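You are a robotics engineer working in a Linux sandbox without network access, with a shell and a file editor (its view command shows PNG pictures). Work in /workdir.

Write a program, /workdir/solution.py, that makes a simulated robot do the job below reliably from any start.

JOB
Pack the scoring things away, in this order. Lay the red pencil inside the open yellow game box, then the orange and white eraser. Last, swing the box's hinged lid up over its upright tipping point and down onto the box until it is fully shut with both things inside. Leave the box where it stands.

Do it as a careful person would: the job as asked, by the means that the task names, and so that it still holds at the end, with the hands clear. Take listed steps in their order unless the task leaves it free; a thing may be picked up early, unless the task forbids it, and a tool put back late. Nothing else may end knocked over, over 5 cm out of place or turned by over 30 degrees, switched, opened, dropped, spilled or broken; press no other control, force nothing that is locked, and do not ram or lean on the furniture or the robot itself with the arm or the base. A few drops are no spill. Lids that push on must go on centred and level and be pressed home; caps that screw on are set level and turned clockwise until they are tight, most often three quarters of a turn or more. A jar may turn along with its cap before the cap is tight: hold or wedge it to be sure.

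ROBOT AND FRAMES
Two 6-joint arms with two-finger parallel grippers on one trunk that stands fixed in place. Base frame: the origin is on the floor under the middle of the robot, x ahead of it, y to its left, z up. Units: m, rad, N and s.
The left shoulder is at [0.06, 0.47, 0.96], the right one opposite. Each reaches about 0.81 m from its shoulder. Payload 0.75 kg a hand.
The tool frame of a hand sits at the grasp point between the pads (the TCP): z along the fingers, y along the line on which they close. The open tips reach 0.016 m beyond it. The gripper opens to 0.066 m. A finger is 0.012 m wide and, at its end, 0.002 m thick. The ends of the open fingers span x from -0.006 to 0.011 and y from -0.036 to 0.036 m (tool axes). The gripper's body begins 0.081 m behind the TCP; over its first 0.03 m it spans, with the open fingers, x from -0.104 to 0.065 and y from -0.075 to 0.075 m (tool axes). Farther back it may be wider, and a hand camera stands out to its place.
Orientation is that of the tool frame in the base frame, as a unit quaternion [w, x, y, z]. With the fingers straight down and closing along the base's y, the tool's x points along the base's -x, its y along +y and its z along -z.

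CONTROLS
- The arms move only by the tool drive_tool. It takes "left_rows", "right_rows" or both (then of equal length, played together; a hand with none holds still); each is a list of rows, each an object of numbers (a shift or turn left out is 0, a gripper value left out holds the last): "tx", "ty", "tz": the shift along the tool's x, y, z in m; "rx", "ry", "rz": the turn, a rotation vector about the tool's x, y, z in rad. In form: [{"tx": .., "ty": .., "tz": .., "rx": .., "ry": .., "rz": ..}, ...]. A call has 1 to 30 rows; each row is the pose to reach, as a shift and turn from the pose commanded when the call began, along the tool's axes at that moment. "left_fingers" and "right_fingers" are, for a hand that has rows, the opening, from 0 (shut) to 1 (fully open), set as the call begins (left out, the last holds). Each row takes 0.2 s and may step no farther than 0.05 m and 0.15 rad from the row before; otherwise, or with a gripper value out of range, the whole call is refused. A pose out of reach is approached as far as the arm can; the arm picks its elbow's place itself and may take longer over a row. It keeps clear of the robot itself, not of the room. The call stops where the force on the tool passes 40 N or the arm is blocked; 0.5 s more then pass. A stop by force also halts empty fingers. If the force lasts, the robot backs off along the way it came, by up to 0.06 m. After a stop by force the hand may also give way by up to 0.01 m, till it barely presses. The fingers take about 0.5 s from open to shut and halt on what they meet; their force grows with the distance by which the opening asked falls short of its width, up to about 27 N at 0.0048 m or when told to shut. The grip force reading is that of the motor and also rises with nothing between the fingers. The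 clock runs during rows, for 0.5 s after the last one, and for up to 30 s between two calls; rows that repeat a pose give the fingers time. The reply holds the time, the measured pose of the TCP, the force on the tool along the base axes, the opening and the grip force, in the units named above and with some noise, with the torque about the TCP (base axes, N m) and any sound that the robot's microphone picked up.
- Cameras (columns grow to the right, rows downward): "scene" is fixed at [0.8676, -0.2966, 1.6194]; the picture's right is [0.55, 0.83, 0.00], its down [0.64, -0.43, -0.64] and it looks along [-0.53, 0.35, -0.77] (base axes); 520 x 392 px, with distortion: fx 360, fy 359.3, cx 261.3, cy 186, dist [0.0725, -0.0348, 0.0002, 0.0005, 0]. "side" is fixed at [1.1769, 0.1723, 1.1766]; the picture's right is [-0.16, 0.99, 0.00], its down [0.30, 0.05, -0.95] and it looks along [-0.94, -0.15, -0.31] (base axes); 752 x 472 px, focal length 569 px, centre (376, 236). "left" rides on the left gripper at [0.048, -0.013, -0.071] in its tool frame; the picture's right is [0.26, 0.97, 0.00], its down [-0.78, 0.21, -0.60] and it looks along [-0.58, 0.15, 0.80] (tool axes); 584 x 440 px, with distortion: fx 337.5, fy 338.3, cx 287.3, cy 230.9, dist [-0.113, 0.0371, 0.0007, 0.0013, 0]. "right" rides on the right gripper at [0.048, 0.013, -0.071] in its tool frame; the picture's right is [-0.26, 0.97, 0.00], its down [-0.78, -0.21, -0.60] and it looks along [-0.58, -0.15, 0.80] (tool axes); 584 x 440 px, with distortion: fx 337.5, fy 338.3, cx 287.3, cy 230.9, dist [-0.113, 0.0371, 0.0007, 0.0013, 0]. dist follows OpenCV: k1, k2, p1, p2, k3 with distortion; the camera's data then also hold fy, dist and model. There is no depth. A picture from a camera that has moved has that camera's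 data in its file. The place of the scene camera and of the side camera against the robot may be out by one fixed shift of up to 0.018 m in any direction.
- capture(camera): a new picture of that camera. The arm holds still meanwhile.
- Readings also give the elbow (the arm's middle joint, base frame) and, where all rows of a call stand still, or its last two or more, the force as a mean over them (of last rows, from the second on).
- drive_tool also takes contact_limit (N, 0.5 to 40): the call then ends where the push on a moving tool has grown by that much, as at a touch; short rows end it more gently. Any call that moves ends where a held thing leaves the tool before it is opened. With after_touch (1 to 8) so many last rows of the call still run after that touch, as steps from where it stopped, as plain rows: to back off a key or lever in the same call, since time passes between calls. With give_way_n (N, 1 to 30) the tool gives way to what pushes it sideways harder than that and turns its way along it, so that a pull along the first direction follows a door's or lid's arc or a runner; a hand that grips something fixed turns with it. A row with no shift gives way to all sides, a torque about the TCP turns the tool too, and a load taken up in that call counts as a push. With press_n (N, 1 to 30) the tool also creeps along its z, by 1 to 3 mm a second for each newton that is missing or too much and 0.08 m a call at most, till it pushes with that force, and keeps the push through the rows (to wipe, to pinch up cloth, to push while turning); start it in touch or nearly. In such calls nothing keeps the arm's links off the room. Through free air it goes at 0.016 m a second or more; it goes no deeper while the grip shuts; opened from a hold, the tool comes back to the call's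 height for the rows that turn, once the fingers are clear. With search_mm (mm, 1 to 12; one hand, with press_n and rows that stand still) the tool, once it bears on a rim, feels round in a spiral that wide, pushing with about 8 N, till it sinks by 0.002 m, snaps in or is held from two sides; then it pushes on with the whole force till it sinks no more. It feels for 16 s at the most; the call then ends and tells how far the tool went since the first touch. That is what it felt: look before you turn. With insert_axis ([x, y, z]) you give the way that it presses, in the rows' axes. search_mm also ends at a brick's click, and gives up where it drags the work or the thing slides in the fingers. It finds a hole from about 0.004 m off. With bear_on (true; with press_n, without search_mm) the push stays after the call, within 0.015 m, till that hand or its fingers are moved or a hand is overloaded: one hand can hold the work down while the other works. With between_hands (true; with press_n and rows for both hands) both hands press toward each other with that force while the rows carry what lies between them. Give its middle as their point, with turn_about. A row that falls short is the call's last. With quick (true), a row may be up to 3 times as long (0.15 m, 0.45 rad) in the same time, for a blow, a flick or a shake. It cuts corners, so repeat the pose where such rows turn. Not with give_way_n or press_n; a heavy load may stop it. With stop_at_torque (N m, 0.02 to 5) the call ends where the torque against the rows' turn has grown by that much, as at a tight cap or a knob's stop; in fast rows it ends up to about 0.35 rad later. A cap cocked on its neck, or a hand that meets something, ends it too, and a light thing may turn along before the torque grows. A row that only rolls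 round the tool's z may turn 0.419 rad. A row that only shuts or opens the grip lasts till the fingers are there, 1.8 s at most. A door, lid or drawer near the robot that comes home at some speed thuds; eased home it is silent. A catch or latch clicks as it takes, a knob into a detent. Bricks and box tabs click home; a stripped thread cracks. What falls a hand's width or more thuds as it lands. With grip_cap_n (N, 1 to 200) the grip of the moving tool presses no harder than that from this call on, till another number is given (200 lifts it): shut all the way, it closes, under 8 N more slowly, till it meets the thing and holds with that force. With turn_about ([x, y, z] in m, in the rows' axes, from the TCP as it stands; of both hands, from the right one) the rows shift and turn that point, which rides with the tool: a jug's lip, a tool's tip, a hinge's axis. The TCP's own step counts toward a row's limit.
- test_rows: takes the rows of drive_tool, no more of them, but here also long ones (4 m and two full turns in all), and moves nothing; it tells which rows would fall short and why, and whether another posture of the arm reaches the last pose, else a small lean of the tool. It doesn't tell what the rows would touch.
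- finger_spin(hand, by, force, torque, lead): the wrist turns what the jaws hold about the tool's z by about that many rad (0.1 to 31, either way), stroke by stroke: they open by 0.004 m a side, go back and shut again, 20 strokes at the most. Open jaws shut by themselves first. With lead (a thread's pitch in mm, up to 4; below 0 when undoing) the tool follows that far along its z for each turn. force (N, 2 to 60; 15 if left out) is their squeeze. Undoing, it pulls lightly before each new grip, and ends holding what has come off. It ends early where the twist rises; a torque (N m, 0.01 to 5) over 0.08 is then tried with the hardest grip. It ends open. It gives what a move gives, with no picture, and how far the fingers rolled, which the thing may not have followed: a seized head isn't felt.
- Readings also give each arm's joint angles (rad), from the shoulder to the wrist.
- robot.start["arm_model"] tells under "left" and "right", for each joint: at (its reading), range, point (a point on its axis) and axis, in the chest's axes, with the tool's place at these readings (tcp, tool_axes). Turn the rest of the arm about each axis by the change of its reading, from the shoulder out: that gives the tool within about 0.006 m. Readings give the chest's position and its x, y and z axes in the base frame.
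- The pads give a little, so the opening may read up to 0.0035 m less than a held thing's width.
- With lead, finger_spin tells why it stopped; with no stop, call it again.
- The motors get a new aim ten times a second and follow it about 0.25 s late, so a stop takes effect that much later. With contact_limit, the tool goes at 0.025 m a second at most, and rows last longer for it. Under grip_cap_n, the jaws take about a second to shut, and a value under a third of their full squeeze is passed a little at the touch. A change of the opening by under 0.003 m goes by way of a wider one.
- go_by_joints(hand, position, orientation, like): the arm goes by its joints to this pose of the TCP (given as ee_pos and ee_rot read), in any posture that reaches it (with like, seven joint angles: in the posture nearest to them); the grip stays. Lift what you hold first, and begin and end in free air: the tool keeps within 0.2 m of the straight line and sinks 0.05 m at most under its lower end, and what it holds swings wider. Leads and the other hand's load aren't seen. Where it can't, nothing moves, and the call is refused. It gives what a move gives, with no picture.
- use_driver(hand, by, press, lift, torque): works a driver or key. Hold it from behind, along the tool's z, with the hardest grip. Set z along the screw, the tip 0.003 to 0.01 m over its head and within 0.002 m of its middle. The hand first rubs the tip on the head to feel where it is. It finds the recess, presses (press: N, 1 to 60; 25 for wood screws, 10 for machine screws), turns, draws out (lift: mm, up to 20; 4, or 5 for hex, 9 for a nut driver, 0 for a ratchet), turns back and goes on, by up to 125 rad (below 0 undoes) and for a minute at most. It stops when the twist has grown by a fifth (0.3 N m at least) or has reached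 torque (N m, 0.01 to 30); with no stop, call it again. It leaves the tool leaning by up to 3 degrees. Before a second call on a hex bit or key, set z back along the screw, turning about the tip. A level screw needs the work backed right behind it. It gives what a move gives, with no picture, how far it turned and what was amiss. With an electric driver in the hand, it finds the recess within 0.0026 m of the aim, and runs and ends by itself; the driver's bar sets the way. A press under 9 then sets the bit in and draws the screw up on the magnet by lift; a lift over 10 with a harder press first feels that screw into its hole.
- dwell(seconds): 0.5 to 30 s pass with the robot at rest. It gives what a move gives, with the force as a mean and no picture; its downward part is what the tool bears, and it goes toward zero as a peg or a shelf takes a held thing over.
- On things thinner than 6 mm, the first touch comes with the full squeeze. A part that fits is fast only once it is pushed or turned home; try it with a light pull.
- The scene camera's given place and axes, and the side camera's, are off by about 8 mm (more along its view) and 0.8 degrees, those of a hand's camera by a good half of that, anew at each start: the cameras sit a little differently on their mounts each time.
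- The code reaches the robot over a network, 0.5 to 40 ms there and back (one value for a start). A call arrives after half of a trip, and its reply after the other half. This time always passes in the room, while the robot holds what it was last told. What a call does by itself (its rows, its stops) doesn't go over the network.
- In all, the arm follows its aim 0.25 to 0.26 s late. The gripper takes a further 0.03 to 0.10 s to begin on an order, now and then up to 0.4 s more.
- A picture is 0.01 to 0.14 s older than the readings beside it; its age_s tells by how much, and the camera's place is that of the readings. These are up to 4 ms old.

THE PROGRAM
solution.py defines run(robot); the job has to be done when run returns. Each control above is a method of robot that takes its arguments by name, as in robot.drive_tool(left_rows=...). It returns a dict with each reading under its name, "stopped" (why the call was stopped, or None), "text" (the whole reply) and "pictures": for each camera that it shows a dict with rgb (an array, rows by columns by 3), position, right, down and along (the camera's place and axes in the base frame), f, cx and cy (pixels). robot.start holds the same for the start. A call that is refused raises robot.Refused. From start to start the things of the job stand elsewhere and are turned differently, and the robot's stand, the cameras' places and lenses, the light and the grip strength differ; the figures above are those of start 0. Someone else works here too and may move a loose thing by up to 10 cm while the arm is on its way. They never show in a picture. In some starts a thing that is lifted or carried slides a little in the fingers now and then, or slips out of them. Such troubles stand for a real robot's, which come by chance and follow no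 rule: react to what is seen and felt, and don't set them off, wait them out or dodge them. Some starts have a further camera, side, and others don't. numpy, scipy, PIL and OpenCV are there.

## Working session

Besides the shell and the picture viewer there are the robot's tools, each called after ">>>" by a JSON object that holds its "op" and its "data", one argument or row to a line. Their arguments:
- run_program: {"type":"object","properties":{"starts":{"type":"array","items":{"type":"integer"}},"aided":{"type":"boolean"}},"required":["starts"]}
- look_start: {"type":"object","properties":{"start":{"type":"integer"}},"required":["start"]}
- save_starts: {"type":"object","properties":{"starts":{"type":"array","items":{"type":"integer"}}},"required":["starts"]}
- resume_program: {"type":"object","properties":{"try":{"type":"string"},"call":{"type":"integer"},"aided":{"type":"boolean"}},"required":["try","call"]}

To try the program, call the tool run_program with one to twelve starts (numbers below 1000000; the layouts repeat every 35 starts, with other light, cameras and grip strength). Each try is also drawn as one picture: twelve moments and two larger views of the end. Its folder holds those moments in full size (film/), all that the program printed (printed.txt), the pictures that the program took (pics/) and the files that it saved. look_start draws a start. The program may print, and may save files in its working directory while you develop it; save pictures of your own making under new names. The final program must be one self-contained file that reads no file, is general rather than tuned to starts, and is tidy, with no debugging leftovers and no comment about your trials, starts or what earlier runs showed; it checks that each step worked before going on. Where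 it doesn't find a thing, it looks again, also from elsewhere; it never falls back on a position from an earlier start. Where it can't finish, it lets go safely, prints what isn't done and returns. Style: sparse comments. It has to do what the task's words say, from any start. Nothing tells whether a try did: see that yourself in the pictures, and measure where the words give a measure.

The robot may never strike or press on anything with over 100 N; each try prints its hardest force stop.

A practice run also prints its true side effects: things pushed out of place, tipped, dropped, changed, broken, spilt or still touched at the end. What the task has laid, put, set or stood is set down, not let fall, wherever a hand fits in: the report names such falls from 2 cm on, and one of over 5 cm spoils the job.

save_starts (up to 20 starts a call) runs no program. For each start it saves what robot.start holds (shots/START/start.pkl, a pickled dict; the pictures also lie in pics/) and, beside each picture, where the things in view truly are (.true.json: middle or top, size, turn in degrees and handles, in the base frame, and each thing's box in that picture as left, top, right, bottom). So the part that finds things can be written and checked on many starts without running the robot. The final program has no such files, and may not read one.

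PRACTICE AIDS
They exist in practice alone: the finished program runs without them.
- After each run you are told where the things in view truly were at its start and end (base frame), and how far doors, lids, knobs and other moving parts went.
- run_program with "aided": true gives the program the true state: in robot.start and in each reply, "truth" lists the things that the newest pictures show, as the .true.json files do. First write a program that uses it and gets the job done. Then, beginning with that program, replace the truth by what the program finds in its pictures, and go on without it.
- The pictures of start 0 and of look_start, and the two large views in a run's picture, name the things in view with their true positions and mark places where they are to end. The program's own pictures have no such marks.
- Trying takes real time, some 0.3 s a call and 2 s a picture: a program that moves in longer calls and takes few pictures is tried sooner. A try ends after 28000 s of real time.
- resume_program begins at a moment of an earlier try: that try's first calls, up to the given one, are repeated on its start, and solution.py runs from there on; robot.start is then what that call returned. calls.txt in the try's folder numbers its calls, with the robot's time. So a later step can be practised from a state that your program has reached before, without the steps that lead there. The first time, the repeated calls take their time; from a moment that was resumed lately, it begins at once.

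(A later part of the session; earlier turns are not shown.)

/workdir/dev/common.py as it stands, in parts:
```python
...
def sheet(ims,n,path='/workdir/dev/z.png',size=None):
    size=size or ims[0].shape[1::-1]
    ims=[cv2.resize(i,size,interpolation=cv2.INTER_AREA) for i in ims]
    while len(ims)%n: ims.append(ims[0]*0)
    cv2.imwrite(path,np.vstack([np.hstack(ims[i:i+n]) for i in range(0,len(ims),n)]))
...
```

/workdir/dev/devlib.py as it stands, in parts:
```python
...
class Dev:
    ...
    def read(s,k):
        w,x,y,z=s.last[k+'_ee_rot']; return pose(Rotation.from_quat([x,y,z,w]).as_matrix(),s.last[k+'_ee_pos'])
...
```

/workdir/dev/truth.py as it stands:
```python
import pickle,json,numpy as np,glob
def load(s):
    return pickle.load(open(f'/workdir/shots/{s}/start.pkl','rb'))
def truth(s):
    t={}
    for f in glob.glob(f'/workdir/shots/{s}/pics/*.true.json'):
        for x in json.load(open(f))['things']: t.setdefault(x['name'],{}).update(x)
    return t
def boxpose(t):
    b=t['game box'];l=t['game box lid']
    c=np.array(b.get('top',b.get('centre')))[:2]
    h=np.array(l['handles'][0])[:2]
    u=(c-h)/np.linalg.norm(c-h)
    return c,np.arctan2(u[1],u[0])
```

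>>> {"op": "run_program", "data": {
  "starts": [125,147,150,153,154,156,157,158,160,164,172,173]
}}

```text
start 125: the program ran to its end; ended at 522 s after 234 calls; force stops 0; side effects: none; picture: runs/017_start125/film.png
truly, at the start (base frame, m): pencil middle [0.406, -0.28, 0.744], turned -171.0 degrees; game box top [0.519, 0.003, 0.743], turned 164.0 degrees; eraser middle [0.321, 0.268, 0.746], turned -23.0 degrees; game box lid middle [0.447, -0.253, 0.85], turned to 150.0 degrees (shut 0.0, open 150.0)
truly, at the end (base frame, m): pencil middle [0.525, 0.006, 0.748], turned 30.0 degrees; game box top [0.522, -0.002, 0.743], turned 165.0 degrees; eraser middle [0.512, 0.072, 0.75], turned -164.0 degrees; game box lid middle [0.523, 0.004, 0.777], turned to -0.0 degrees (shut 0.0, open 150.0); yellow-backed silver whale card middle [0.353, -0.546, 0.746]; yellow-backed red crane card middle [0.353, -0.548, 0.745]; yellow-backed speckled hen card middle [0.352, -0.55, 0.744]; yellow-backed starfish card middle [0.357, -0.553, 0.742]; yellow-backed turtle card middle [0.346, -0.551, 0.741]; blue-backed golden carp card middle [0.355, -0.652, 0.746]; blue-backed green carp card middle [0.358, -0.648, 0.745]; blue-backed grey heron card middle [0.358, -0.644, 0.744]; blue-backed golden pheasant card middle [0.357, -0.653, 0.745]; blue-backed green snail card middle [0.356, -0.642, 0.742]; blue-backed blue whale card middle [0.353, -0.643, 0.741]; blue-backed brown snail card middle [0.358, -0.656, 0.744]
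truly, parts that move: game box lid turns from 0 (shut) to 150 (open) degrees: 150 at the start, -0 to 150 on the way, -0 at the end; dial turns from 0 (shut) to 355 (open) degrees: 0 at the start, 0 to 0 on the way, 0 at the end
side True used False
END t 522.4 calls 234 pics 36 cpu 93

start 147: the program ran to its end; ended at 391 s after 208 calls; force stops 0; side effects: none; picture: runs/017_start147/film.png
truly, at the start (base frame, m): pencil middle [0.319, -0.337, 0.744], turned -59.0 degrees; game box top [0.445, 0.021, 0.743], turned 32.0 degrees; eraser middle [0.32, 0.265, 0.746], turned -1.0 degrees; game box lid middle [0.303, 0.246, 0.85], turned to 150.0 degrees (shut 0.0, open 150.0); game box middle [0.445, 0.021, 0.758], turned 32.0 degrees
truly, at the end (base frame, m): pencil middle [0.415, -0.011, 0.748], turned -56.0 degrees; game box top [0.451, 0.021, 0.743], turned 33.0 degrees; eraser middle [0.447, 0.064, 0.75], turned -58.0 degrees; game box lid middle [0.455, 0.016, 0.777], turned to -0.0 degrees (shut 0.0, open 150.0); yellow-backed silver whale card middle [0.353, -0.647, 0.746]; yellow-backed red crane card middle [0.352, -0.648, 0.745]; yellow-backed speckled hen card middle [0.351, -0.65, 0.744]; yellow-backed starfish card middle [0.356, -0.653, 0.742]; yellow-backed dark blue hen card middle [0.355, -0.654, 0.741]
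truly, parts that move: game box lid turns from 0 (shut) to 150 (open) degrees: 150 at the start, -0 to 150 on the way, -0 at the end; dial turns from 0 (shut) to 355 (open) degrees: 0 at the start, 0 to 0 on the way, 0 at the end
side True used False
eraser: the eraser has moved
END t 391.1 calls 208 pics 28 cpu 50

start 150: the program ran to its end; ended at 250 s after 141 calls; force stops 0; side effects: none; picture: runs/017_start150/film.png
truly, at the start (base frame, m): pencil middle [0.325, -0.178, 0.744], turned -96.0 degrees; game box top [0.566, -0.034, 0.743], turned 162.0 degrees; eraser middle [0.677, 0.253, 0.746], turned -94.0 degrees; game box lid middle [0.481, -0.286, 0.85], turned to 150.0 degrees (shut 0.0, open 150.0)
truly, at the end (base frame, m): pencil middle [0.589, -0.059, 0.748], turned 41.0 degrees; game box top [0.567, -0.035, 0.743], turned 162.0 degrees; eraser middle [0.577, 0.033, 0.75], turned -34.0 degrees; game box lid middle [0.569, -0.03, 0.777], turned to -0.0 degrees (shut 0.0, open 150.0)
truly, parts that move: game box lid turns from 0 (shut) to 150 (open) degrees: 150 at the start, -0 to 150 on the way, -0 at the end; dial turns from 0 (shut) to 355 (open) degrees: 0 at the start, 0 to 0 on the way, 0 at the end
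side True used False
END t 250.5 calls 141 pics 15 cpu 27

start 153: the program ran to its end; ended at 398 s after 215 calls; force stops 0; side effects: none; picture: runs/017_start153/film.png
truly, at the start (base frame, m): pencil middle [0.306, -0.238, 0.744], turned -171.0 degrees; game box top [0.471, -0.045, 0.743], turned 149.0 degrees; eraser middle [0.556, 0.253, 0.746], turned -3.0 degrees; game box lid middle [0.333, -0.273, 0.85], turned to 150.0 degrees (shut 0.0, open 150.0)
truly, at the end (base frame, m): game box top [0.467, -0.049, 0.743], turned 151.0 degrees; game box lid middle [0.47, -0.044, 0.777], turned to -0.0 degrees (shut 0.0, open 150.0)
truly, parts that move: game box lid turns from 0 (shut) to 150 (open) degrees: 150 at the start, -0 to 150 on the way, -0 at the end; dial turns from 0 (shut) to 355 (open) degrees: 0 at the start, 0 to 0 on the way, 0 at the end
side True used True
END t 397.7 calls 215 pics 33 cpu 57

start 154: the program ran to its end; ended at 273 s after 149 calls; force stops 0; side effects: none; picture: runs/017_start154/film.png
truly, at the start (base frame, m): pencil middle [0.452, -0.217, 0.744], turned 131.0 degrees; game box top [0.359, 0.068, 0.743], turned -177.0 degrees; eraser middle [0.457, 0.282, 0.746], turned -95.0 degrees; game box lid middle [0.374, -0.198, 0.85], turned to 150.0 degrees (shut 0.0, open 150.0); game box middle [0.359, 0.068, 0.758], turned -177.0 degrees
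truly, at the end (base frame, m): pencil middle [0.342, 0.056, 0.748], turned 48.0 degrees; game box top [0.357, 0.071, 0.743], turned -179.0 degrees; eraser middle [0.316, 0.147, 0.75], turned -149.0 degrees; game box lid middle [0.356, 0.077, 0.777], turned to -0.0 degrees (shut 0.0, open 150.0); yellow-backed silver whale card middle [0.353, -0.546, 0.746]; yellow-backed golden moth card middle [0.351, -0.547, 0.744]; yellow-backed night moth card middle [0.35, -0.547, 0.743]; yellow-backed starfish card middle [0.357, -0.553, 0.742]; yellow-backed turtle card middle [0.346, -0.551, 0.741]; yellow-backed purple crab card middle [0.344, -0.549, 0.74]; blue-backed golden carp card middle [0.355, -0.652, 0.746]; blue-backed green carp card middle [0.358, -0.648, 0.745]; blue-backed grey heron card middle [0.358, -0.644, 0.744]; blue-backed golden pheasant card middle [0.357, -0.653, 0.745]; blue-backed green snail card middle [0.356, -0.642, 0.742]; blue-backed brown snail card middle [0.358, -0.656, 0.744]
truly, parts that move: game box lid turns from 0 (shut) to 150 (open) degrees: 150 at the start, -0 to 150 on the way, -0 at the end; dial turns from 0 (shut) to 355 (open) degrees: 0 at the start, 0 to 0 on the way, 0 at the end
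side True used False
END t 273.3 calls 149 pics 18 cpu 36

start 156: the program ran to its end; ended at 259 s after 145 calls; force stops 0; side effects: none; picture: runs/017_start156/film.png
truly, at the start (base frame, m): pencil middle [0.426, -0.299, 0.744], turned 154.0 degrees; game box top [0.433, -0.019, 0.743], turned 20.0 degrees; eraser middle [0.428, 0.221, 0.746], turned -156.0 degrees; game box lid middle [0.344, 0.232, 0.85], turned to 150.0 degrees (shut 0.0, open 150.0); game box middle [0.433, -0.019, 0.758], turned 20.0 degrees
truly, at the end (base frame, m): pencil middle [0.381, -0.04, 0.748], turned 109.0 degrees; game box top [0.437, -0.024, 0.743], turned 20.0 degrees; eraser middle [0.464, -0.039, 0.75], turned -83.0 degrees; game box lid middle [0.439, -0.03, 0.777], turned to -0.0 degrees (shut 0.0, open 150.0); yellow-backed silver whale card middle [0.403, -0.696, 0.746]; yellow-backed golden moth card middle [0.401, -0.697, 0.744]; yellow-backed red crane card middle [0.403, -0.698, 0.745]; yellow-backed night moth card middle [0.4, -0.697, 0.743]; yellow-backed speckled hen card middle [0.402, -0.7, 0.744]; yellow-backed sand crab card middle [0.398, -0.699, 0.742]
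truly, parts that move: game box lid turns from 0 (shut) to 150 (open) degrees: 150 at the start, -0 to 150 on the way, -0 at the end; dial turns from 0 (shut) to 355 (open) degrees: 0 at the start, 0 to 0 on the way, 0 at the end
side True used True
eraser: the fingers missed the eraser
END t 259.4 calls 145 pics 23 cpu 39

start 157: the program ran to its end; ended at 244 s after 134 calls; force stops 0; side effects: none; picture: runs/017_start157/film.png
truly, at the start (base frame, m): pencil middle [0.449, -0.207, 0.744], turned 155.0 degrees; game box top [0.446, 0.077, 0.743], turned 151.0 degrees; eraser middle [0.452, 0.424, 0.746], turned -101.0 degrees; game box lid middle [0.317, -0.156, 0.85], turned to 150.0 degrees (shut 0.0, open 150.0); blue-backed golden carp card middle [0.305, -0.502, 0.746]; blue-backed golden pheasant card middle [0.307, -0.503, 0.745]; blue-backed green carp card middle [0.308, -0.498, 0.745]; blue-backed grey heron card middle [0.308, -0.494, 0.744]; blue-backed brown snail card middle [0.308, -0.506, 0.744]; blue-backed green snail card middle [0.306, -0.492, 0.742]; blue-backed red beetle card middle [0.306, -0.507, 0.743]; blue-backed blue whale card middle [0.303, -0.493, 0.741]; blue-backed yellow fish card middle [0.304, -0.509, 0.742]; yellow-backed silver whale card middle [0.303, -0.396, 0.746]; blue-backed pink moth card middle [0.3, -0.497, 0.74]; blue-backed squid card middle [0.301, -0.507, 0.741]
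truly, at the end (base frame, m): pencil middle [0.42, 0.111, 0.748], turned 60.0 degrees; game box top [0.452, 0.077, 0.743], turned 149.0 degrees; eraser middle [0.493, 0.116, 0.75], turned 60.0 degrees; game box lid middle [0.455, 0.082, 0.777], turned to -0.0 degrees (shut 0.0, open 150.0); blue-backed golden carp card middle [0.305, -0.502, 0.746]; blue-backed golden pheasant card middle [0.307, -0.503, 0.745]; blue-backed brown snail card middle [0.308, -0.506, 0.744]; blue-backed green carp card middle [0.308, -0.498, 0.745]; blue-backed grey heron card middle [0.308, -0.494, 0.744]; blue-backed green snail card middle [0.306, -0.492, 0.742]
truly, parts that move: game box lid turns from 0 (shut) to 150 (open) degrees: 150 at the start, -0 to 150 on the way, -0 at the end; dial turns from 0 (shut) to 355 (open) degrees: 0 at the start, 0 to 0 on the way, 0 at the end
side True used False
END t 244.3 calls 134 pics 15 cpu 26

start 158: the program ran to its end; ended at 228 s after 128 calls; force stops 0; side effects: none; picture: runs/017_start158/film.png
truly, at the start (base frame, m): pencil middle [0.326, -0.342, 0.744], turned 101.0 degrees; game box top [0.425, 0.053, 0.743], turned 178.0 degrees; eraser middle [0.313, 0.292, 0.746], turned -176.0 degrees; game box lid middle [0.418, -0.213, 0.85], turned to 150.0 degrees (shut 0.0, open 150.0); game box middle [0.425, 0.053, 0.758], turned 178.0 degrees
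truly, at the end (base frame, m): game box top [0.43, 0.051, 0.743], turned 178.0 degrees; game box lid middle [0.43, 0.057, 0.777], turned to -0.0 degrees (shut 0.0, open 150.0); yellow-backed silver whale card middle [0.353, -0.547, 0.746]; yellow-backed golden moth card middle [0.35, -0.547, 0.744]; yellow-backed night moth card middle [0.349, -0.547, 0.743]; yellow-backed sand crab card middle [0.347, -0.549, 0.742]; yellow-backed starfish card middle [0.356, -0.553, 0.742]; yellow-backed turtle card middle [0.345, -0.551, 0.741]; yellow-backed purple crab card middle [0.343, -0.549, 0.74]; blue-backed golden carp card middle [0.354, -0.652, 0.746]; blue-backed green carp card middle [0.357, -0.648, 0.745]; blue-backed grey heron card middle [0.357, -0.644, 0.744]; blue-backed golden pheasant card middle [0.357, -0.653, 0.745]; blue-backed green snail card middle [0.355, -0.642, 0.742]; blue-backed brown snail card middle [0.357, -0.656, 0.744]; blue-backed yellow fish card middle [0.353, -0.659, 0.742]
truly, parts that move: game box lid turns from 0 (shut) to 150 (open) degrees: 150 at the start, -0 to 150 on the way, -0 at the end; dial turns from 0 (shut) to 355 (open) degrees: 0 at the start, 0 to 0 on the way, 0 at the end
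side True used True
END t 227.6 calls 128 pics 21 cpu 34

start 160: the program ran to its end; ended at 412 s after 209 calls; force stops 0; side effects: none; picture: runs/017_start160/film.png
truly, at the start (base frame, m): pencil middle [0.406, -0.28, 0.744], turned -171.0 degrees; game box top [0.519, 0.003, 0.743], turned 164.0 degrees; eraser middle [0.321, 0.268, 0.746], turned -23.0 degrees; game box lid middle [0.447, -0.253, 0.85], turned to 150.0 degrees (shut 0.0, open 150.0)
truly, at the end (base frame, m): pencil middle [0.537, -0.022, 0.748], turned -119.0 degrees; game box top [0.522, -0.008, 0.743], turned 166.0 degrees; eraser middle [0.494, 0.065, 0.75], turned 76.0 degrees; game box lid middle [0.523, -0.002, 0.777], turned to -0.0 degrees (shut 0.0, open 150.0); blue-backed golden carp card middle [0.355, -0.652, 0.746]; blue-backed green carp card middle [0.358, -0.648, 0.745]; blue-backed grey heron card middle [0.358, -0.644, 0.744]; blue-backed golden pheasant card middle [0.357, -0.653, 0.745]; blue-backed green snail card middle [0.356, -0.642, 0.742]; blue-backed brown snail card middle [0.358, -0.656, 0.744]; blue-backed yellow fish card middle [0.354, -0.659, 0.742]
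truly, parts that move: game box lid turns from 0 (shut) to 150 (open) degrees: 150 at the start, -0 to 150 on the way, -0 at the end; dial turns from 0 (shut) to 355 (open) degrees: 0 at the start, 0 to 0 on the way, 0 at the end
side True used False
END t 411.9 calls 209 pics 27 cpu 76

start 164: the program ran to its end; ended at 237 s after 138 calls; force stops 0; side effects: none; picture: runs/017_start164/film.png
truly, at the start (base frame, m): pencil middle [0.303, -0.209, 0.744], turned 161.0 degrees; game box top [0.45, 0.014, 0.743], turned -41.0 degrees; eraser middle [0.637, 0.319, 0.746], turned 141.0 degrees; game box lid middle [0.624, 0.215, 0.85], turned to 150.0 degrees (shut 0.0, open 150.0)
truly, at the end (base frame, m): pencil middle [0.476, -0.004, 0.748], turned 64.0 degrees; game box top [0.45, 0.007, 0.743], turned -40.0 degrees; eraser middle [0.378, 0.0, 0.75], turned 50.0 degrees; game box lid middle [0.446, 0.002, 0.777], turned to -0.0 degrees (shut 0.0, open 150.0)
truly, parts that move: game box lid turns from 0 (shut) to 150 (open) degrees: 150 at the start, -0 to 150 on the way, -0 at the end; dial turns from 0 (shut) to 355 (open) degrees: 0 at the start, 0 to 0 on the way, 0 at the end
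side True used True
END t 237.2 calls 138 pics 21 cpu 35

start 172: the program ran to its end; ended at 362 s after 203 calls; force stops 0; side effects: none; picture: runs/017_start172/film.png
truly, at the start (base frame, m): pencil middle [0.366, -0.363, 0.744], turned -28.0 degrees; game box top [0.463, -0.035, 0.743], turned 22.0 degrees; eraser middle [0.499, 0.209, 0.746], turned -165.0 degrees; game box lid middle [0.365, 0.213, 0.85], turned to 150.0 degrees (shut 0.0, open 150.0)
truly, at the end (base frame, m): pencil middle [0.424, -0.066, 0.748], turned -68.0 degrees; game box top [0.468, -0.038, 0.743], turned 22.0 degrees; eraser middle [0.467, 0.01, 0.75], turned -84.0 degrees; game box lid middle [0.47, -0.044, 0.777], turned to -0.0 degrees (shut 0.0, open 150.0); yellow-backed silver whale card middle [0.353, -0.646, 0.746]; yellow-backed speckled hen card middle [0.352, -0.65, 0.744]; yellow-backed starfish card middle [0.357, -0.653, 0.742]; yellow-backed dark blue hen card middle [0.356, -0.654, 0.741]
truly, parts that move: game box lid turns from 0 (shut) to 150 (open) degrees: 150 at the start, -0 to 150 on the way, -0 at the end
side True used False
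END t 362.2 calls 203 pics 25 cpu 43

start 173: the program ran to its end; ended at 400 s after 209 calls; force stops 0; side effects: none; picture: runs/017_start173/film.png
truly, at the start (base frame, m): pencil middle [0.49, -0.336, 0.744], turned -81.0 degrees; game box top [0.457, -0.031, 0.743], turned 13.0 degrees; eraser middle [0.407, 0.173, 0.746], turned 100.0 degrees; game box lid middle [0.395, 0.228, 0.85], turned to 150.0 degrees (shut 0.0, open 150.0)
truly, at the end (base frame, m): pencil middle [0.407, -0.056, 0.748], turned -78.0 degrees; game box top [0.468, -0.03, 0.743], turned 13.0 degrees; eraser middle [0.463, 0.033, 0.75], turned 131.0 degrees; game box lid middle [0.469, -0.036, 0.777], turned to -0.0 degrees (shut 0.0, open 150.0); yellow-backed silver whale card middle [0.353, -0.646, 0.746]; yellow-backed red crane card middle [0.353, -0.648, 0.745]; yellow-backed speckled hen card middle [0.352, -0.65, 0.744]; yellow-backed starfish card middle [0.357, -0.653, 0.742]; yellow-backed dark blue hen card middle [0.356, -0.654, 0.741]
truly, parts that move: game box lid turns from 0 (shut) to 150 (open) degrees: 150 at the start, -0 to 150 on the way, -0 at the end
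side True used False
END t 400.2 calls 209 pics 28 cpu 58
```

View /workdir/runs/017_start153/film.png

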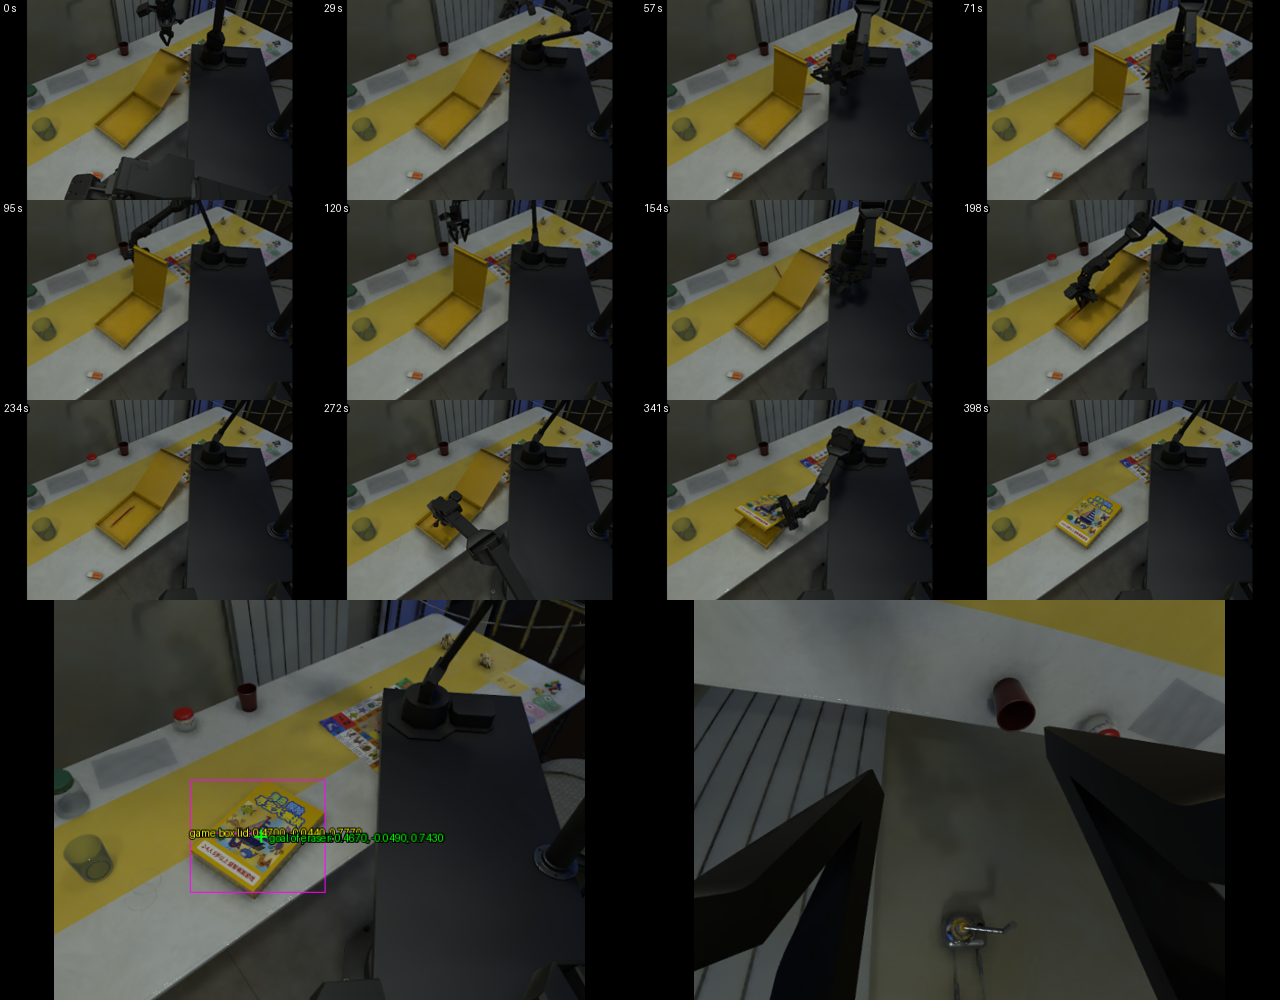

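```bash
cd /workdir; grep -vE 'route|touch_down|believed' runs/017_start156/trace.txt | cut -c1-220 | sed -n 1,70p; echo; grep -E 'find_lid|press|swing \[' runs/017_start*/trace.txt | grep -v best_swing | cut -c1-200
```

```text
side True used True
#4 t7 find_box [[scene, side]] -> True  box 0.380 0.103 289.6 lid 150.0 c001 g[]
#6 t7 observe [scene] -> fit(211 0.86 n379)  box 0.380 0.104 289.6 lid 149.7 c003 g[]
#6 t7 observe [side] -> fit(215 0.85 n393)  box 0.380 0.103 289.6 lid 149.9 c003 g[[0.68, 0.19]]
#8 t18 observe [right] -> fit(88 0.79 n184)  box 0.383 0.109 289.7 lid 149.9 c004 g[[0.68, 0.19]]
#8 t18 locate [pencil] -> (0.430 -0.306 0.740 154) 
#8 t18 choose [pencil, (0.430 -0.306 0.740 154), 0] -> [0.9431, right, grasp(c0.94 pitch -10 open 0.036 place(c0.59 (0.409 -0.031 0.744 95)))] 
#12 t30 observe [right] -> None  box 0.383 0.109 289.7 lid 149.9 c005 g[[0.68, 0.19]]
#12 t30 sightings [right, pencil, [0.43, -0.306, 0.74], [0.1700, 0.1700]] -> [(0.436 -0.310 0.740 154) s0.67 v0.72] 
#25 t43 settle [right, 0.7400] -> 0.0012 
#27 t47 pick [right, pencil, (0.430 -0.306 0.740 154), grasp(c0.94 pitch -10 open 0.036 place(c0.59 (0.409 -0.031 0.744 95)))] -> None 
#27 t47 place [pencil, (0.002 -0.000 0.017 -180), [0.354, 0.531, 1.767, 0.156, 0.967, -2.442]] -> place(c0.60 (0.389 -0.038 0.744 110)) 
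#30 t53 observe [scene] -> fit(203 0.85 n370)  box 0.383 0.109 289.7 lid 149.8 c007 g[[0.68, 0.19]]
#30 t53 observe [side] -> fit(206 0.83 n387)  box 0.383 0.109 289.7 lid 149.9 c007 g[[0.68, 0.2]]
#30 t53 box_moved [] -> False 
#48 t73 lay [place(c0.59 (0.409 -0.031 0.744 95))] -> True 
#52 t83 observe [right] -> fit(117 0.76 n254)  box 0.385 0.109 289.6 lid 149.9 c008 g[[0.68, 0.2]]
#52 t83 locate [pencil] -> (0.379 -0.044 0.744 108) 
#55 t89 observe [scene] -> fit(209 0.85 n379)  box 0.385 0.109 289.6 lid 149.8 c010 g[[0.68, 0.2]]
#55 t89 observe [side] -> fit(212 0.84 n394)  box 0.384 0.109 289.6 lid 149.9 c010 g[[0.68, 0.2]]
#57 t98 observe [left] -> fit(98 0.70 n253)  box 0.381 0.106 289.8 lid 150.0 c011 g[[0.68, 0.2]]
#57 t98 locate [eraser] -> (0.436 0.217 0.740 24) 
#57 t98 choose [eraser, (0.436 0.217 0.740 24), 0] -> [3.1365, left, grasp(c3.14 pitch -40 open 0.050 place(c1.05 (0.449 -0.018 0.744 -85)))] 
#60 t105 observe [left] -> fit(27 0.78 n59)  box 0.380 0.107 289.8 lid 150.0 c012 g[[0.68, 0.19]]
#60 t105 sightings [left, eraser, [0.436, 0.218, 0.74], [0.1700, 0.1700]] -> [(0.430 0.221 0.740 24) s0.56 v1.00] 
#68 t114 settle [left, 0.7400] -> 0.0115 
eraser: the fingers missed the eraser
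#74 t124 observe [left] -> fit(120 0.75 n274)  box 0.382 0.106 289.8 lid 150.1 c013 g[[0.68, 0.19]]
#74 t124 locate [eraser] -> (0.436 0.219 0.740 -158) 
#74 t124 choose [eraser, (0.436 0.219 0.740 -158), 0] -> [3.2319, left, grasp(c3.23 pitch -40 open 0.050 place(c1.05 (0.450 -0.018 0.744 -85)))] 
#77 t131 observe [left] -> fit(24 0.75 n56)  box 0.382 0.107 289.8 lid 150.0 c014 g[[0.68, 0.2]]
#77 t131 sightings [left, eraser, [0.436, 0.219, 0.74], [0.1700, 0.1700]] -> [(0.433 0.217 0.740 22) s0.57 v1.00] 
#84 t140 settle [left, 0.7400] -> 0.0115 
#86 t143 pick [left, eraser, (0.436 0.219 0.740 -158), grasp(c3.23 pitch -40 open 0.050 place(c1.05 (0.450 -0.018 0.744 -85)))] -> None 
#86 t143 place [eraser, (0.004 -0.000 0.018 180), [-0.348, 1.002, 0.987, -0.446, 1.682, 2.488]] -> place(c1.04 (0.450 -0.017 0.744 -85)) 
#89 t150 observe [scene] -> fit(150 0.81 n294)  box 0.382 0.107 289.7 lid 150.0 c016 g[[0.68, 0.2]]
#89 t150 observe [side] -> fit(182 0.84 n341)  box 0.382 0.107 289.7 lid 150.0 c016 g[[0.68, 0.2]]
#89 t150 box_moved [] -> False 
#102 t164 lay [place(c1.05 (0.450 -0.018 0.744 -85))] -> True 
#105 t172 observe [left] -> fit(100 0.77 n218)  box 0.382 0.108 289.7 lid 150.0 c017 g[[0.68, 0.2]]
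#105 t172 locate [eraser] -> (0.453 -0.027 0.744 -82) 
#105 t172 best_swing [0] -> [right, swing(c0.99 e-1 f-1 [[2.62, 0.63, -0.49, 0.16], [0.11, 0.63, 0.49, 0.24]])] 
#105 t172 best_swing [0] -> [right, swing(c0.99 e-1 f-1 [[2.62, 0.63, -0.49, 0.16], [0.11, 0.63, 0.49, 0.24]])] 
#108 t184 observe [right] -> fit(190 0.81 n376)  box 0.384 0.109 290.0 lid 149.9 c018 g[[0.68, 0.2]]
#108 t184 best_swing [0] -> [right, swing(c0.99 e-1 f-1 [[2.62, 0.63, -0.49, 0.16], [0.11, 0.63, 0.49, 0.24]])] 
#112 t194 observe [right] -> fit(69 0.80 n140)  box 0.384 0.109 289.9 lid 149.9 c019 g[[0.68, 0.2]]
   #120 g/swing/follow/send heard: click
#122 t222 find_lid [[scene, side]] -> True  box 0.385 0.107 290.7 lid 0.4 c021 g[[0.68, 0.2]]
#122 t222 swing [0] -> None 
#144 t255 observe [right] -> fit(111 0.82 n219)  box 0.385 0.108 290.6 lid -0.3 c022 g[[0.68, 0.2]]
#144 t255 press [] -> True 
END t 259.4 calls 145 pics 23 cpu 39

runs/017_start125/trace.txt:#48 t144 find_lid [[scene]] -> True  box 0.488 -0.133 75.6 lid 99.3 c013 g[[0.63, 0.35]]
runs/017_start125/trace.txt:#48 t144 swing [1.7453] -> None 
runs/017_start125/trace.txt:#106 t286 find_lid [[scene]] -> True  box 0.491 -0.131 75.1 lid 150.1 c021 g[[0.63, 0.35]]
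runs/017_start125/trace.txt:#106 t286 swing [2.6180] -> None 
runs/017_start125/trace.txt:#209 t472 find_lid [[scene]] -> True  box 0.493 -0.137 75.4 lid 101.8 c033 g[[0.63, 0.35]]
runs/017_start125/trace.txt:#212 t480 find_lid [[right, scene]] -> True  box 0.493 -0.137 75.2 lid -0.0 c034 g[[0.63, 0.35]]
runs/017_start125/trace.txt:#212 t480 swing [0] -> None 
runs/017_start125/trace.txt:#233 t518 press [] -> True 
runs/017_start147/trace.txt:#64 t120 find_lid [[scene]] -> True  box 0.371 0.137 302.7 lid 98.9 c011 g[[0.63, 0.25]]
runs/017_start147/trace.txt:#64 t120 swing [1.7453] -> None 
runs/017_start147/trace.txt:#125 t236 find_lid [[scene]] -> True  box 0.371 0.139 302.3 lid 149.6 c019 g[[0.63, 0.25]]
runs/017_start147/trace.txt:#125 t236 swing [2.6180] -> None 
runs/017_start147/trace.txt:#184 t354 find_lid [[scene]] -> True  box 0.374 0.139 303.2 lid -0.1 c026 g[[0.63, 0.25]]
runs/017_start147/trace.txt:#184 t354 swing [0] -> None 
runs/017_start147/trace.txt:#207 t385 press [] -> True 
runs/017_start150/trace.txt:#116 t203 find_lid [[scene]] -> True  box 0.526 -0.160 71.7 lid -0.5 c013 g[]
runs/017_start150/trace.txt:#116 t203 swing [0] -> None 
runs/017_start150/trace.txt:#140 t246 press [] -> True 
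runs/017_start153/trace.txt:#23 t57 find_lid [[scene, side]] -> True  box 0.399 -0.164 58.5 lid 99.8 c008 g[[0.83, 0.09]]
runs/017_start153/trace.txt:#23 t57 swing [1.7453] -> None 
runs/017_start153/trace.txt:#78 t154 find_lid [[scene, side]] -> True  box 0.397 -0.163 58.6 lid 149.5 c015 g[[0.83, 0.08]]
runs/017_start153/trace.txt:#78 t154 swing [2.6180] -> None 
runs/017_start153/trace.txt:#189 t348 find_lid [[scene, side]] -> True  box 0.399 -0.169 61.6 lid 0.5 c031 g[[0.83, 0.08]]
runs/017_start153/trace.txt:#189 t348 swing [0] -> None 
runs/017_start153/trace.txt:#214 t392 press [] -> True 
runs/017_start154/trace.txt:#113 t198 find_lid [[scene]] -> True  box 0.352 -0.067 91.8 lid 103.2 c013 g[[0.62, 0.36]]
runs/017_start154/trace.txt:#113 t198 swing [1.7453] -> None 
runs/017_start154/trace.txt:#128 t238 find_lid [[scene]] -> True  box 0.355 -0.065 91.0 lid 0.1 c016 g[[0.62, 0.36]]
runs/017_start154/trace.txt:#128 t238 swing [0.3500] -> None 
runs/017_start154/trace.txt:#148 t269 press [] -> True 
runs/017_start156/trace.txt:#122 t222 find_lid [[scene, side]] -> True  box 0.385 0.107 290.7 lid 0.4 c021 g[[0.68, 0.2]]
runs/017_start156/trace.txt:#122 t222 swing [0] -> None 
runs/017_start156/trace.txt:#144 t255 press [] -> True 
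runs/017_start157/trace.txt:#112 t210 find_lid [[scene]] -> True  box 0.379 -0.046 59.7 lid 2.3 c013 g[[0.57, 0.49]]
runs/017_start157/trace.txt:#112 t210 swing [0] -> None 
runs/017_start157/trace.txt:#133 t240 press [] -> True 
runs/017_start158/trace.txt:#106 t184 find_lid [[scene, side]] -> True  box 0.424 -0.090 87.8 lid -0.1 c019 g[[0.63, 0.34]]
runs/017_start158/trace.txt:#106 t184 swing [0] -> None 
runs/017_start158/trace.txt:#127 t223 press [] -> True 
runs/017_start160/trace.txt:#18 t46 find_lid [[scene]] -> True  box 0.486 -0.131 75.0 lid 100.9 c005 g[[0.62, 0.35]]
runs/017_start160/trace.txt:#18 t46 swing [1.7453] -> None 
runs/017_start160/trace.txt:#74 t168 find_lid [[scene]] -> True  box 0.488 -0.132 75.0 lid 149.0 c011 g[[0.62, 0.34]]
runs/017_start160/trace.txt:#74 t168 swing [2.6180] -> None 
runs/017_start160/trace.txt:#183 t367 find_lid [[scene]] -> True  box 0.493 -0.139 76.1 lid 0.3 c025 g[[0.63, 0.35]]
runs/017_start160/trace.txt:#183 t367 swing [0] -> None 
runs/017_start160/trace.txt:#208 t407 press [] -> True 
runs/017_start164/trace.txt:#114 t195 find_lid [[scene, side]] -> True  box 0.547 0.116 229.7 lid -0.0 c019 g[[0.84, 0.16]]
runs/017_start164/trace.txt:#114 t195 swing [0] -> None 
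runs/017_start164/trace.txt:#137 t232 press [] -> True 
runs/017_start172/trace.txt:#63 t105 find_lid [[scene]] -> True  box 0.411 0.094 291.0 lid 99.1 c010 g[[0.62, 0.25]]
runs/017_start172/trace.txt:#63 t105 swing [1.7453] -> None 
runs/017_start172/trace.txt:#120 t210 find_lid [[scene]] -> True  box 0.410 0.095 290.9 lid 148.6 c016 g[[0.62, 0.25]]
runs/017_start172/trace.txt:#120 t210 swing [2.6180] -> None 
runs/017_start172/trace.txt:#180 t327 find_lid [[scene]] -> True  box 0.410 0.094 292.2 lid 0.3 c023 g[[0.62, 0.25]]
runs/017_start172/trace.txt:#180 t327 swing [0] -> None 
runs/017_start172/trace.txt:#202 t358 press [] -> True 
runs/017_start173/trace.txt:#70 t136 find_lid [[scene]] -> True  box 0.425 0.103 283.4 lid 99.9 c013 g[[0.62, 0.25]]
runs/017_start173/trace.txt:#70 t136 swing [1.7453] -> None 
runs/017_start173/trace.txt:#125 t253 find_lid [[scene]] -> True  box 0.428 0.102 282.5 lid 150.4 c019 g[[0.62, 0.25]]
runs/017_start173/trace.txt:#125 t253 swing [2.6180] -> None 
runs/017_start173/trace.txt:#187 t369 find_lid [[scene]] -> True  box 0.431 0.104 282.5 lid -0.2 c026 g[[0.62, 0.25]]
runs/017_start173/trace.txt:#187 t369 swing [0] -> None 
runs/017_start173/trace.txt:#208 t396 press [] -> True 
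```

```bash
cd /workdir; ls runs/017_start156 runs/017_start156/film; cat dev/mv.py; python3 dev/mv.py 017_start156 58 88; cat dev/common.py; python3 - <<'EOF'
exec(open('/workdir/dev/common.py').read())
ims=[cv2.imread('runs/017_start156/c%03d.png'%i) for i in (11,12,13,14)]
sheet(ims,2,'/tmp/a.png')
EOF
```

```text
runs/017_start156:
c000.png
c001.png
c002.png
c003.png
c004.png
c005.png
c006.png
c007.png
c008.png
c009.png
c010.png
c011.png
c012.png
c013.png
c014.png
c015.png
c016.png
c017.png
c018.png
c019.png
c020.png
c021.png
c022.png
calls.txt
film
film.png
log.pkl
pics
printed.txt
solution.py
trace.txt

runs/017_start156/film:
00_0s.png
01_12s.png
02_33s.png
03_53s.png
04_70s.png
05_89s.png
06_111s.png
07_131s.png
08_150s.png
09_193s.png
10_222s.png
11_259s.png
exec(open('/workdir/dev/common.py').read())
np.set_printoptions(precision=1,suppress=True,linewidth=220)
D=pickle.load(open('runs/'+sys.argv[1]+'/log.pkl','rb')); a,b=int(sys.argv[2]),int(sys.argv[3])
for m in D['moves']:
    if a<=m['n']<=b:
        s=m['side']; r=m['r']; T=rd(r,s); d=(m['aim'][:3,3]-T[:3,3])*1e3
        print(m['n'],s,'/'.join(m['who'][-3:-1]),m['rows'],'t%.1f'%r['time_s'],'p',T[:3,3]*1e3,'z',np.round(T[:3,2],2).tolist(),'yz %.2f'%T[2,1],'aim-p',d,'F',np.array(r[s+'_ft_force']),'op %.4f g %.0f'%(r[s+'_opening'],r[s+'_grasp_force']),r['stopped'] and 'STOP' or '')
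58 left pick/fingers 1 t101.3 p [492.  335.4 939.7] z [-0.18, -0.15, -0.97] yz -0.12 aim-p [ 1.7 -1.3  3.6] F [-11.8   3.4  -0.4] op 0.0501 g 0 
59 left take/follow 15 t104.9 p [473.3 230.  787.7] z [-0.57, -0.27, -0.78] yz -0.01 aim-p [ 20.4 104.1 155.6] F [-16.7   7.1   5.3] op 0.0501 g 0 
61 left pick/follow 4 t107.0 p [467.5 231.7 788.7] z [-0.57, -0.27, -0.78] yz -0.00 aim-p [ 5.1 -4.2  1.4] F [26.1 -8.3 -8.1] op 0.0501 g 0 
62 left pick/follow 7 t109.0 p [450.4 223.3 766.7] z [-0.56, -0.28, -0.78] yz 0.00 aim-p [22.5  6.4 42.5] F [22.5 -8.1 -8.5] op 0.0501 g 0 
63 left g/touch_down 2 t109.9 p [450.6 223.  766.6] z [-0.56, -0.28, -0.78] yz 0.00 aim-p [ 5.5 -2.1 19.5] F [19.9 -6.8 -7.3] op 0.0501 g 0 
64 left g/touch_down 2 t110.8 p [450.9 222.8 766.2] z [-0.56, -0.28, -0.78] yz 0.01 aim-p [ 5.2 -1.9 17.9] F [20.1 -6.5 -8.3] op 0.0501 g 0 
65 left g/touch_down 2 t111.7 p [451.3 222.6 765.9] z [-0.55, -0.28, -0.78] yz 0.01 aim-p [ 4.8 -1.7 16.2] F [15.7 -5.9 -6.3] op 0.0501 g 0 
66 left g/touch_down 2 t112.7 p [451.3 222.6 765.9] z [-0.55, -0.28, -0.78] yz 0.01 aim-p [ 4.8 -1.7 14.2] F [ 4.9 -1.7 -4. ] op 0.0501 g 0 
67 left touch_down/ease 2 t113.6 p [451.3 222.6 766.1] z [-0.55, -0.28, -0.78] yz 0.01 aim-p [ 4.8 -1.7 12. ] F [ 9.7 -4.4 -6.2] op 0.0501 g 0 
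68 left touch_down/ease 2 t114.5 p [449.3 223.5 767.9] z [-0.56, -0.28, -0.78] yz 0.00 aim-p [ 6.8 -2.6 14.3] F [-4.7  1.8 -5.3] op 0.0501 g 0 
69 left pick/fingers 4 t116.7 p [450.3 223.4 768.9] z [-0.56, -0.28, -0.78] yz 0.00 aim-p [ 5.8 -2.5 16.6] F [13.8 -4.  -6.8] op 0.0000 g 18 
70 left pick/fingers 2 t117.8 p [450.3 223.1 769.3] z [-0.56, -0.28, -0.78] yz 0.01 aim-p [ 5.8 -2.2 16.2] F [10.  -5.1 -6.8] op 0.0498 g 0 
71 left line/follow 6 t119.5 p [474.8 232.1 803. ] z [-0.55, -0.29, -0.78] yz 0.02 aim-p [-18.7 -11.2 -17.5] F [-22.7   6.9   3.9] op 0.0498 g 0 
72 left take/follow 14 t123.1 p [529.  283.  949.6] z [-0.3, -0.08, -0.95] yz -0.28 aim-p [ -52.3  -50.5 -144.5] F [12.4 -5.1 -3.7] op 0.0498 g 0 
73 left look/fingers 2 t124.2 p [529.4 283.  951.3] z [-0.3, -0.09, -0.95] yz -0.27 aim-p [ 1.4  1.2 21.8] F [25.  -8.3  0.3] op 0.0657 g 0 
75 left pick/fingers 1 t127.9 p [529.8 283.1 952. ] z [-0.3, -0.09, -0.95] yz -0.27 aim-p [ 1.   1.1 21.1] F [ 31.4 -10.1   4.1] op 0.0498 g 0 
76 left take/follow 14 t131.4 p [473.6 228.5 788.1] z [-0.57, -0.25, -0.78] yz 0.00 aim-p [ 57.2  55.7 185. ] F [-11.5   4.8   4.7] op 0.0498 g 0 
78 left pick/follow 3 t133.4 p [470.5 227.1 785.7] z [-0.57, -0.26, -0.78] yz 0.00 aim-p [2.5 0.7 2.7] F [27.3 -9.7 -7.9] op 0.0498 g 0 
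79 left pick/follow 7 t135.3 p [453.9 221.3 763.5] z [-0.57, -0.26, -0.78] yz 0.00 aim-p [22.4  3.5 43.5] F [23.9 -8.  -8.5] op 0.0498 g 0 
80 left g/touch_down 2 t136.2 p [454.2 221.  763.3] z [-0.57, -0.26, -0.78] yz 0.00 aim-p [ 5.  -3.4 20.1] F [21.2 -7.9 -8. ] op 0.0498 g 0 
81 left g/touch_down 2 t137.2 p [454.3 220.9 763.1] z [-0.57, -0.26, -0.78] yz 0.01 aim-p [ 4.9 -3.3 18.3] F [ 8.2 -2.8 -5.9] op 0.0498 g 0 
82 left g/touch_down 2 t138.1 p [454.8 219.9 762.7] z [-0.57, -0.26, -0.78] yz 0.01 aim-p [ 4.4 -2.3 16.7] F [ 9.9 -3.7 -4.4] op 0.0498 g 0 
83 left touch_down/ease 2 t139.0 p [454.2 219.8 762.3] z [-0.57, -0.26, -0.78] yz 0.01 aim-p [ 5.  -2.2 15.1] F [19.1 -6.9 -9.6] op 0.0498 g 0 
84 left touch_down/ease 2 t139.9 p [453.7 219.9 763.3] z [-0.57, -0.26, -0.78] yz 0.01 aim-p [ 5.5 -2.3 17.9] F [ 21.3  -8.2 -11.2] op 0.0498 g 0 
85 left pick/fingers 4 t141.5 p [453.  220.4 763.8] z [-0.57, -0.26, -0.78] yz 0.00 aim-p [ 6.2 -2.8 19.6] F [12.9 -4.3 -2.3] op 0.0210 g 23 
86 left pick/follow 7 t143.4 p [471.7 228.7 789.3] z [-0.56, -0.26, -0.78] yz 0.00 aim-p [-12.5 -11.1  -5.9] F [-23.1   7.4   3.5] op 0.0210 g 23 
87 left take/follow 22 t149.6 p [454.4  -8.4 806.6] z [0.08, -0.64, -0.76] yz -0.01 aim-p [ 20.  237.3 -15.2] F [ 17.2 -14.6  -9.6] op 0.0210 g 23 
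import pickle,itertools,sys,glob,json,time
sys.path.insert(0,'/workdir/dev')
from truth import *
from scipy.optimize import least_squares
for _f in sorted(glob.glob('/workdir/src/*.py')): exec(compile(open(_f).read(),_f,'exec'))
def rd(e,k):
    w,x,y,z=e[k+'_ee_rot']; return pose(Rotation.from_quat([x,y,z,w]).as_matrix(),e[k+'_ee_pos'])
def bgr(rgb,g=0.7,S=1):
    im=(255*(rgb[:,:,::-1]/255.)**g).astype(np.uint8)
    return np.ascontiguousarray(im) if S==1 else cv2.resize(im,None,fx=S,fy=S,interpolation=cv2.INTER_CUBIC)
def seg(im,v,a,b,col=(0,255,0),S=1,T=None):
    p,ok=v.project(np.linspace(a,b,20),T); p=(p+0.5)*S-0.5
    for i in range(19):
        if ok[i] and ok[i+1]: cv2.line(im,tuple((p[i]*16).astype(int)),tuple((p[i+1]*16).astype(int)),col,1,cv2.LINE_AA,4)
def cuboid(im,v,lo,hi,M=np.eye(4),**k):
    P=apply(M,np.array(list(itertools.product(*zip(lo,hi)))))
    for i in range(8):
        for b in(1,2,4):
            if not i&b: seg(im,v,P[i],P[i|b],**k)
def sheet(ims,n,path='/workdir/dev/z.png',size=None):
    size=size or ims[0].shape[1::-1]
    ims=[cv2.resize(i,size,interpolation=cv2.INTER_AREA) for i in ims]
    while len(ims)%n: ims.append(ims[0]*0)
    cv2.imwrite(path,np.vstack([np.hstack(ims[i:i+n]) for i in range(0,len(ims),n)]))
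def trueB(t):
    c,a=boxpose(t); R=axis_rot(2,a); return pose(R,np.r_[c,0.74]-0.14*R[:,0])

def runlog(d):
    D=pickle.load(open(d+'/log.pkl','rb'))
    for e in D['log']:
        if 'file' in e: e['pic']['rgb']=np.ascontiguousarray(cv2.imread(d+'/'+e['file'])[:,:,::-1])
    return D
```

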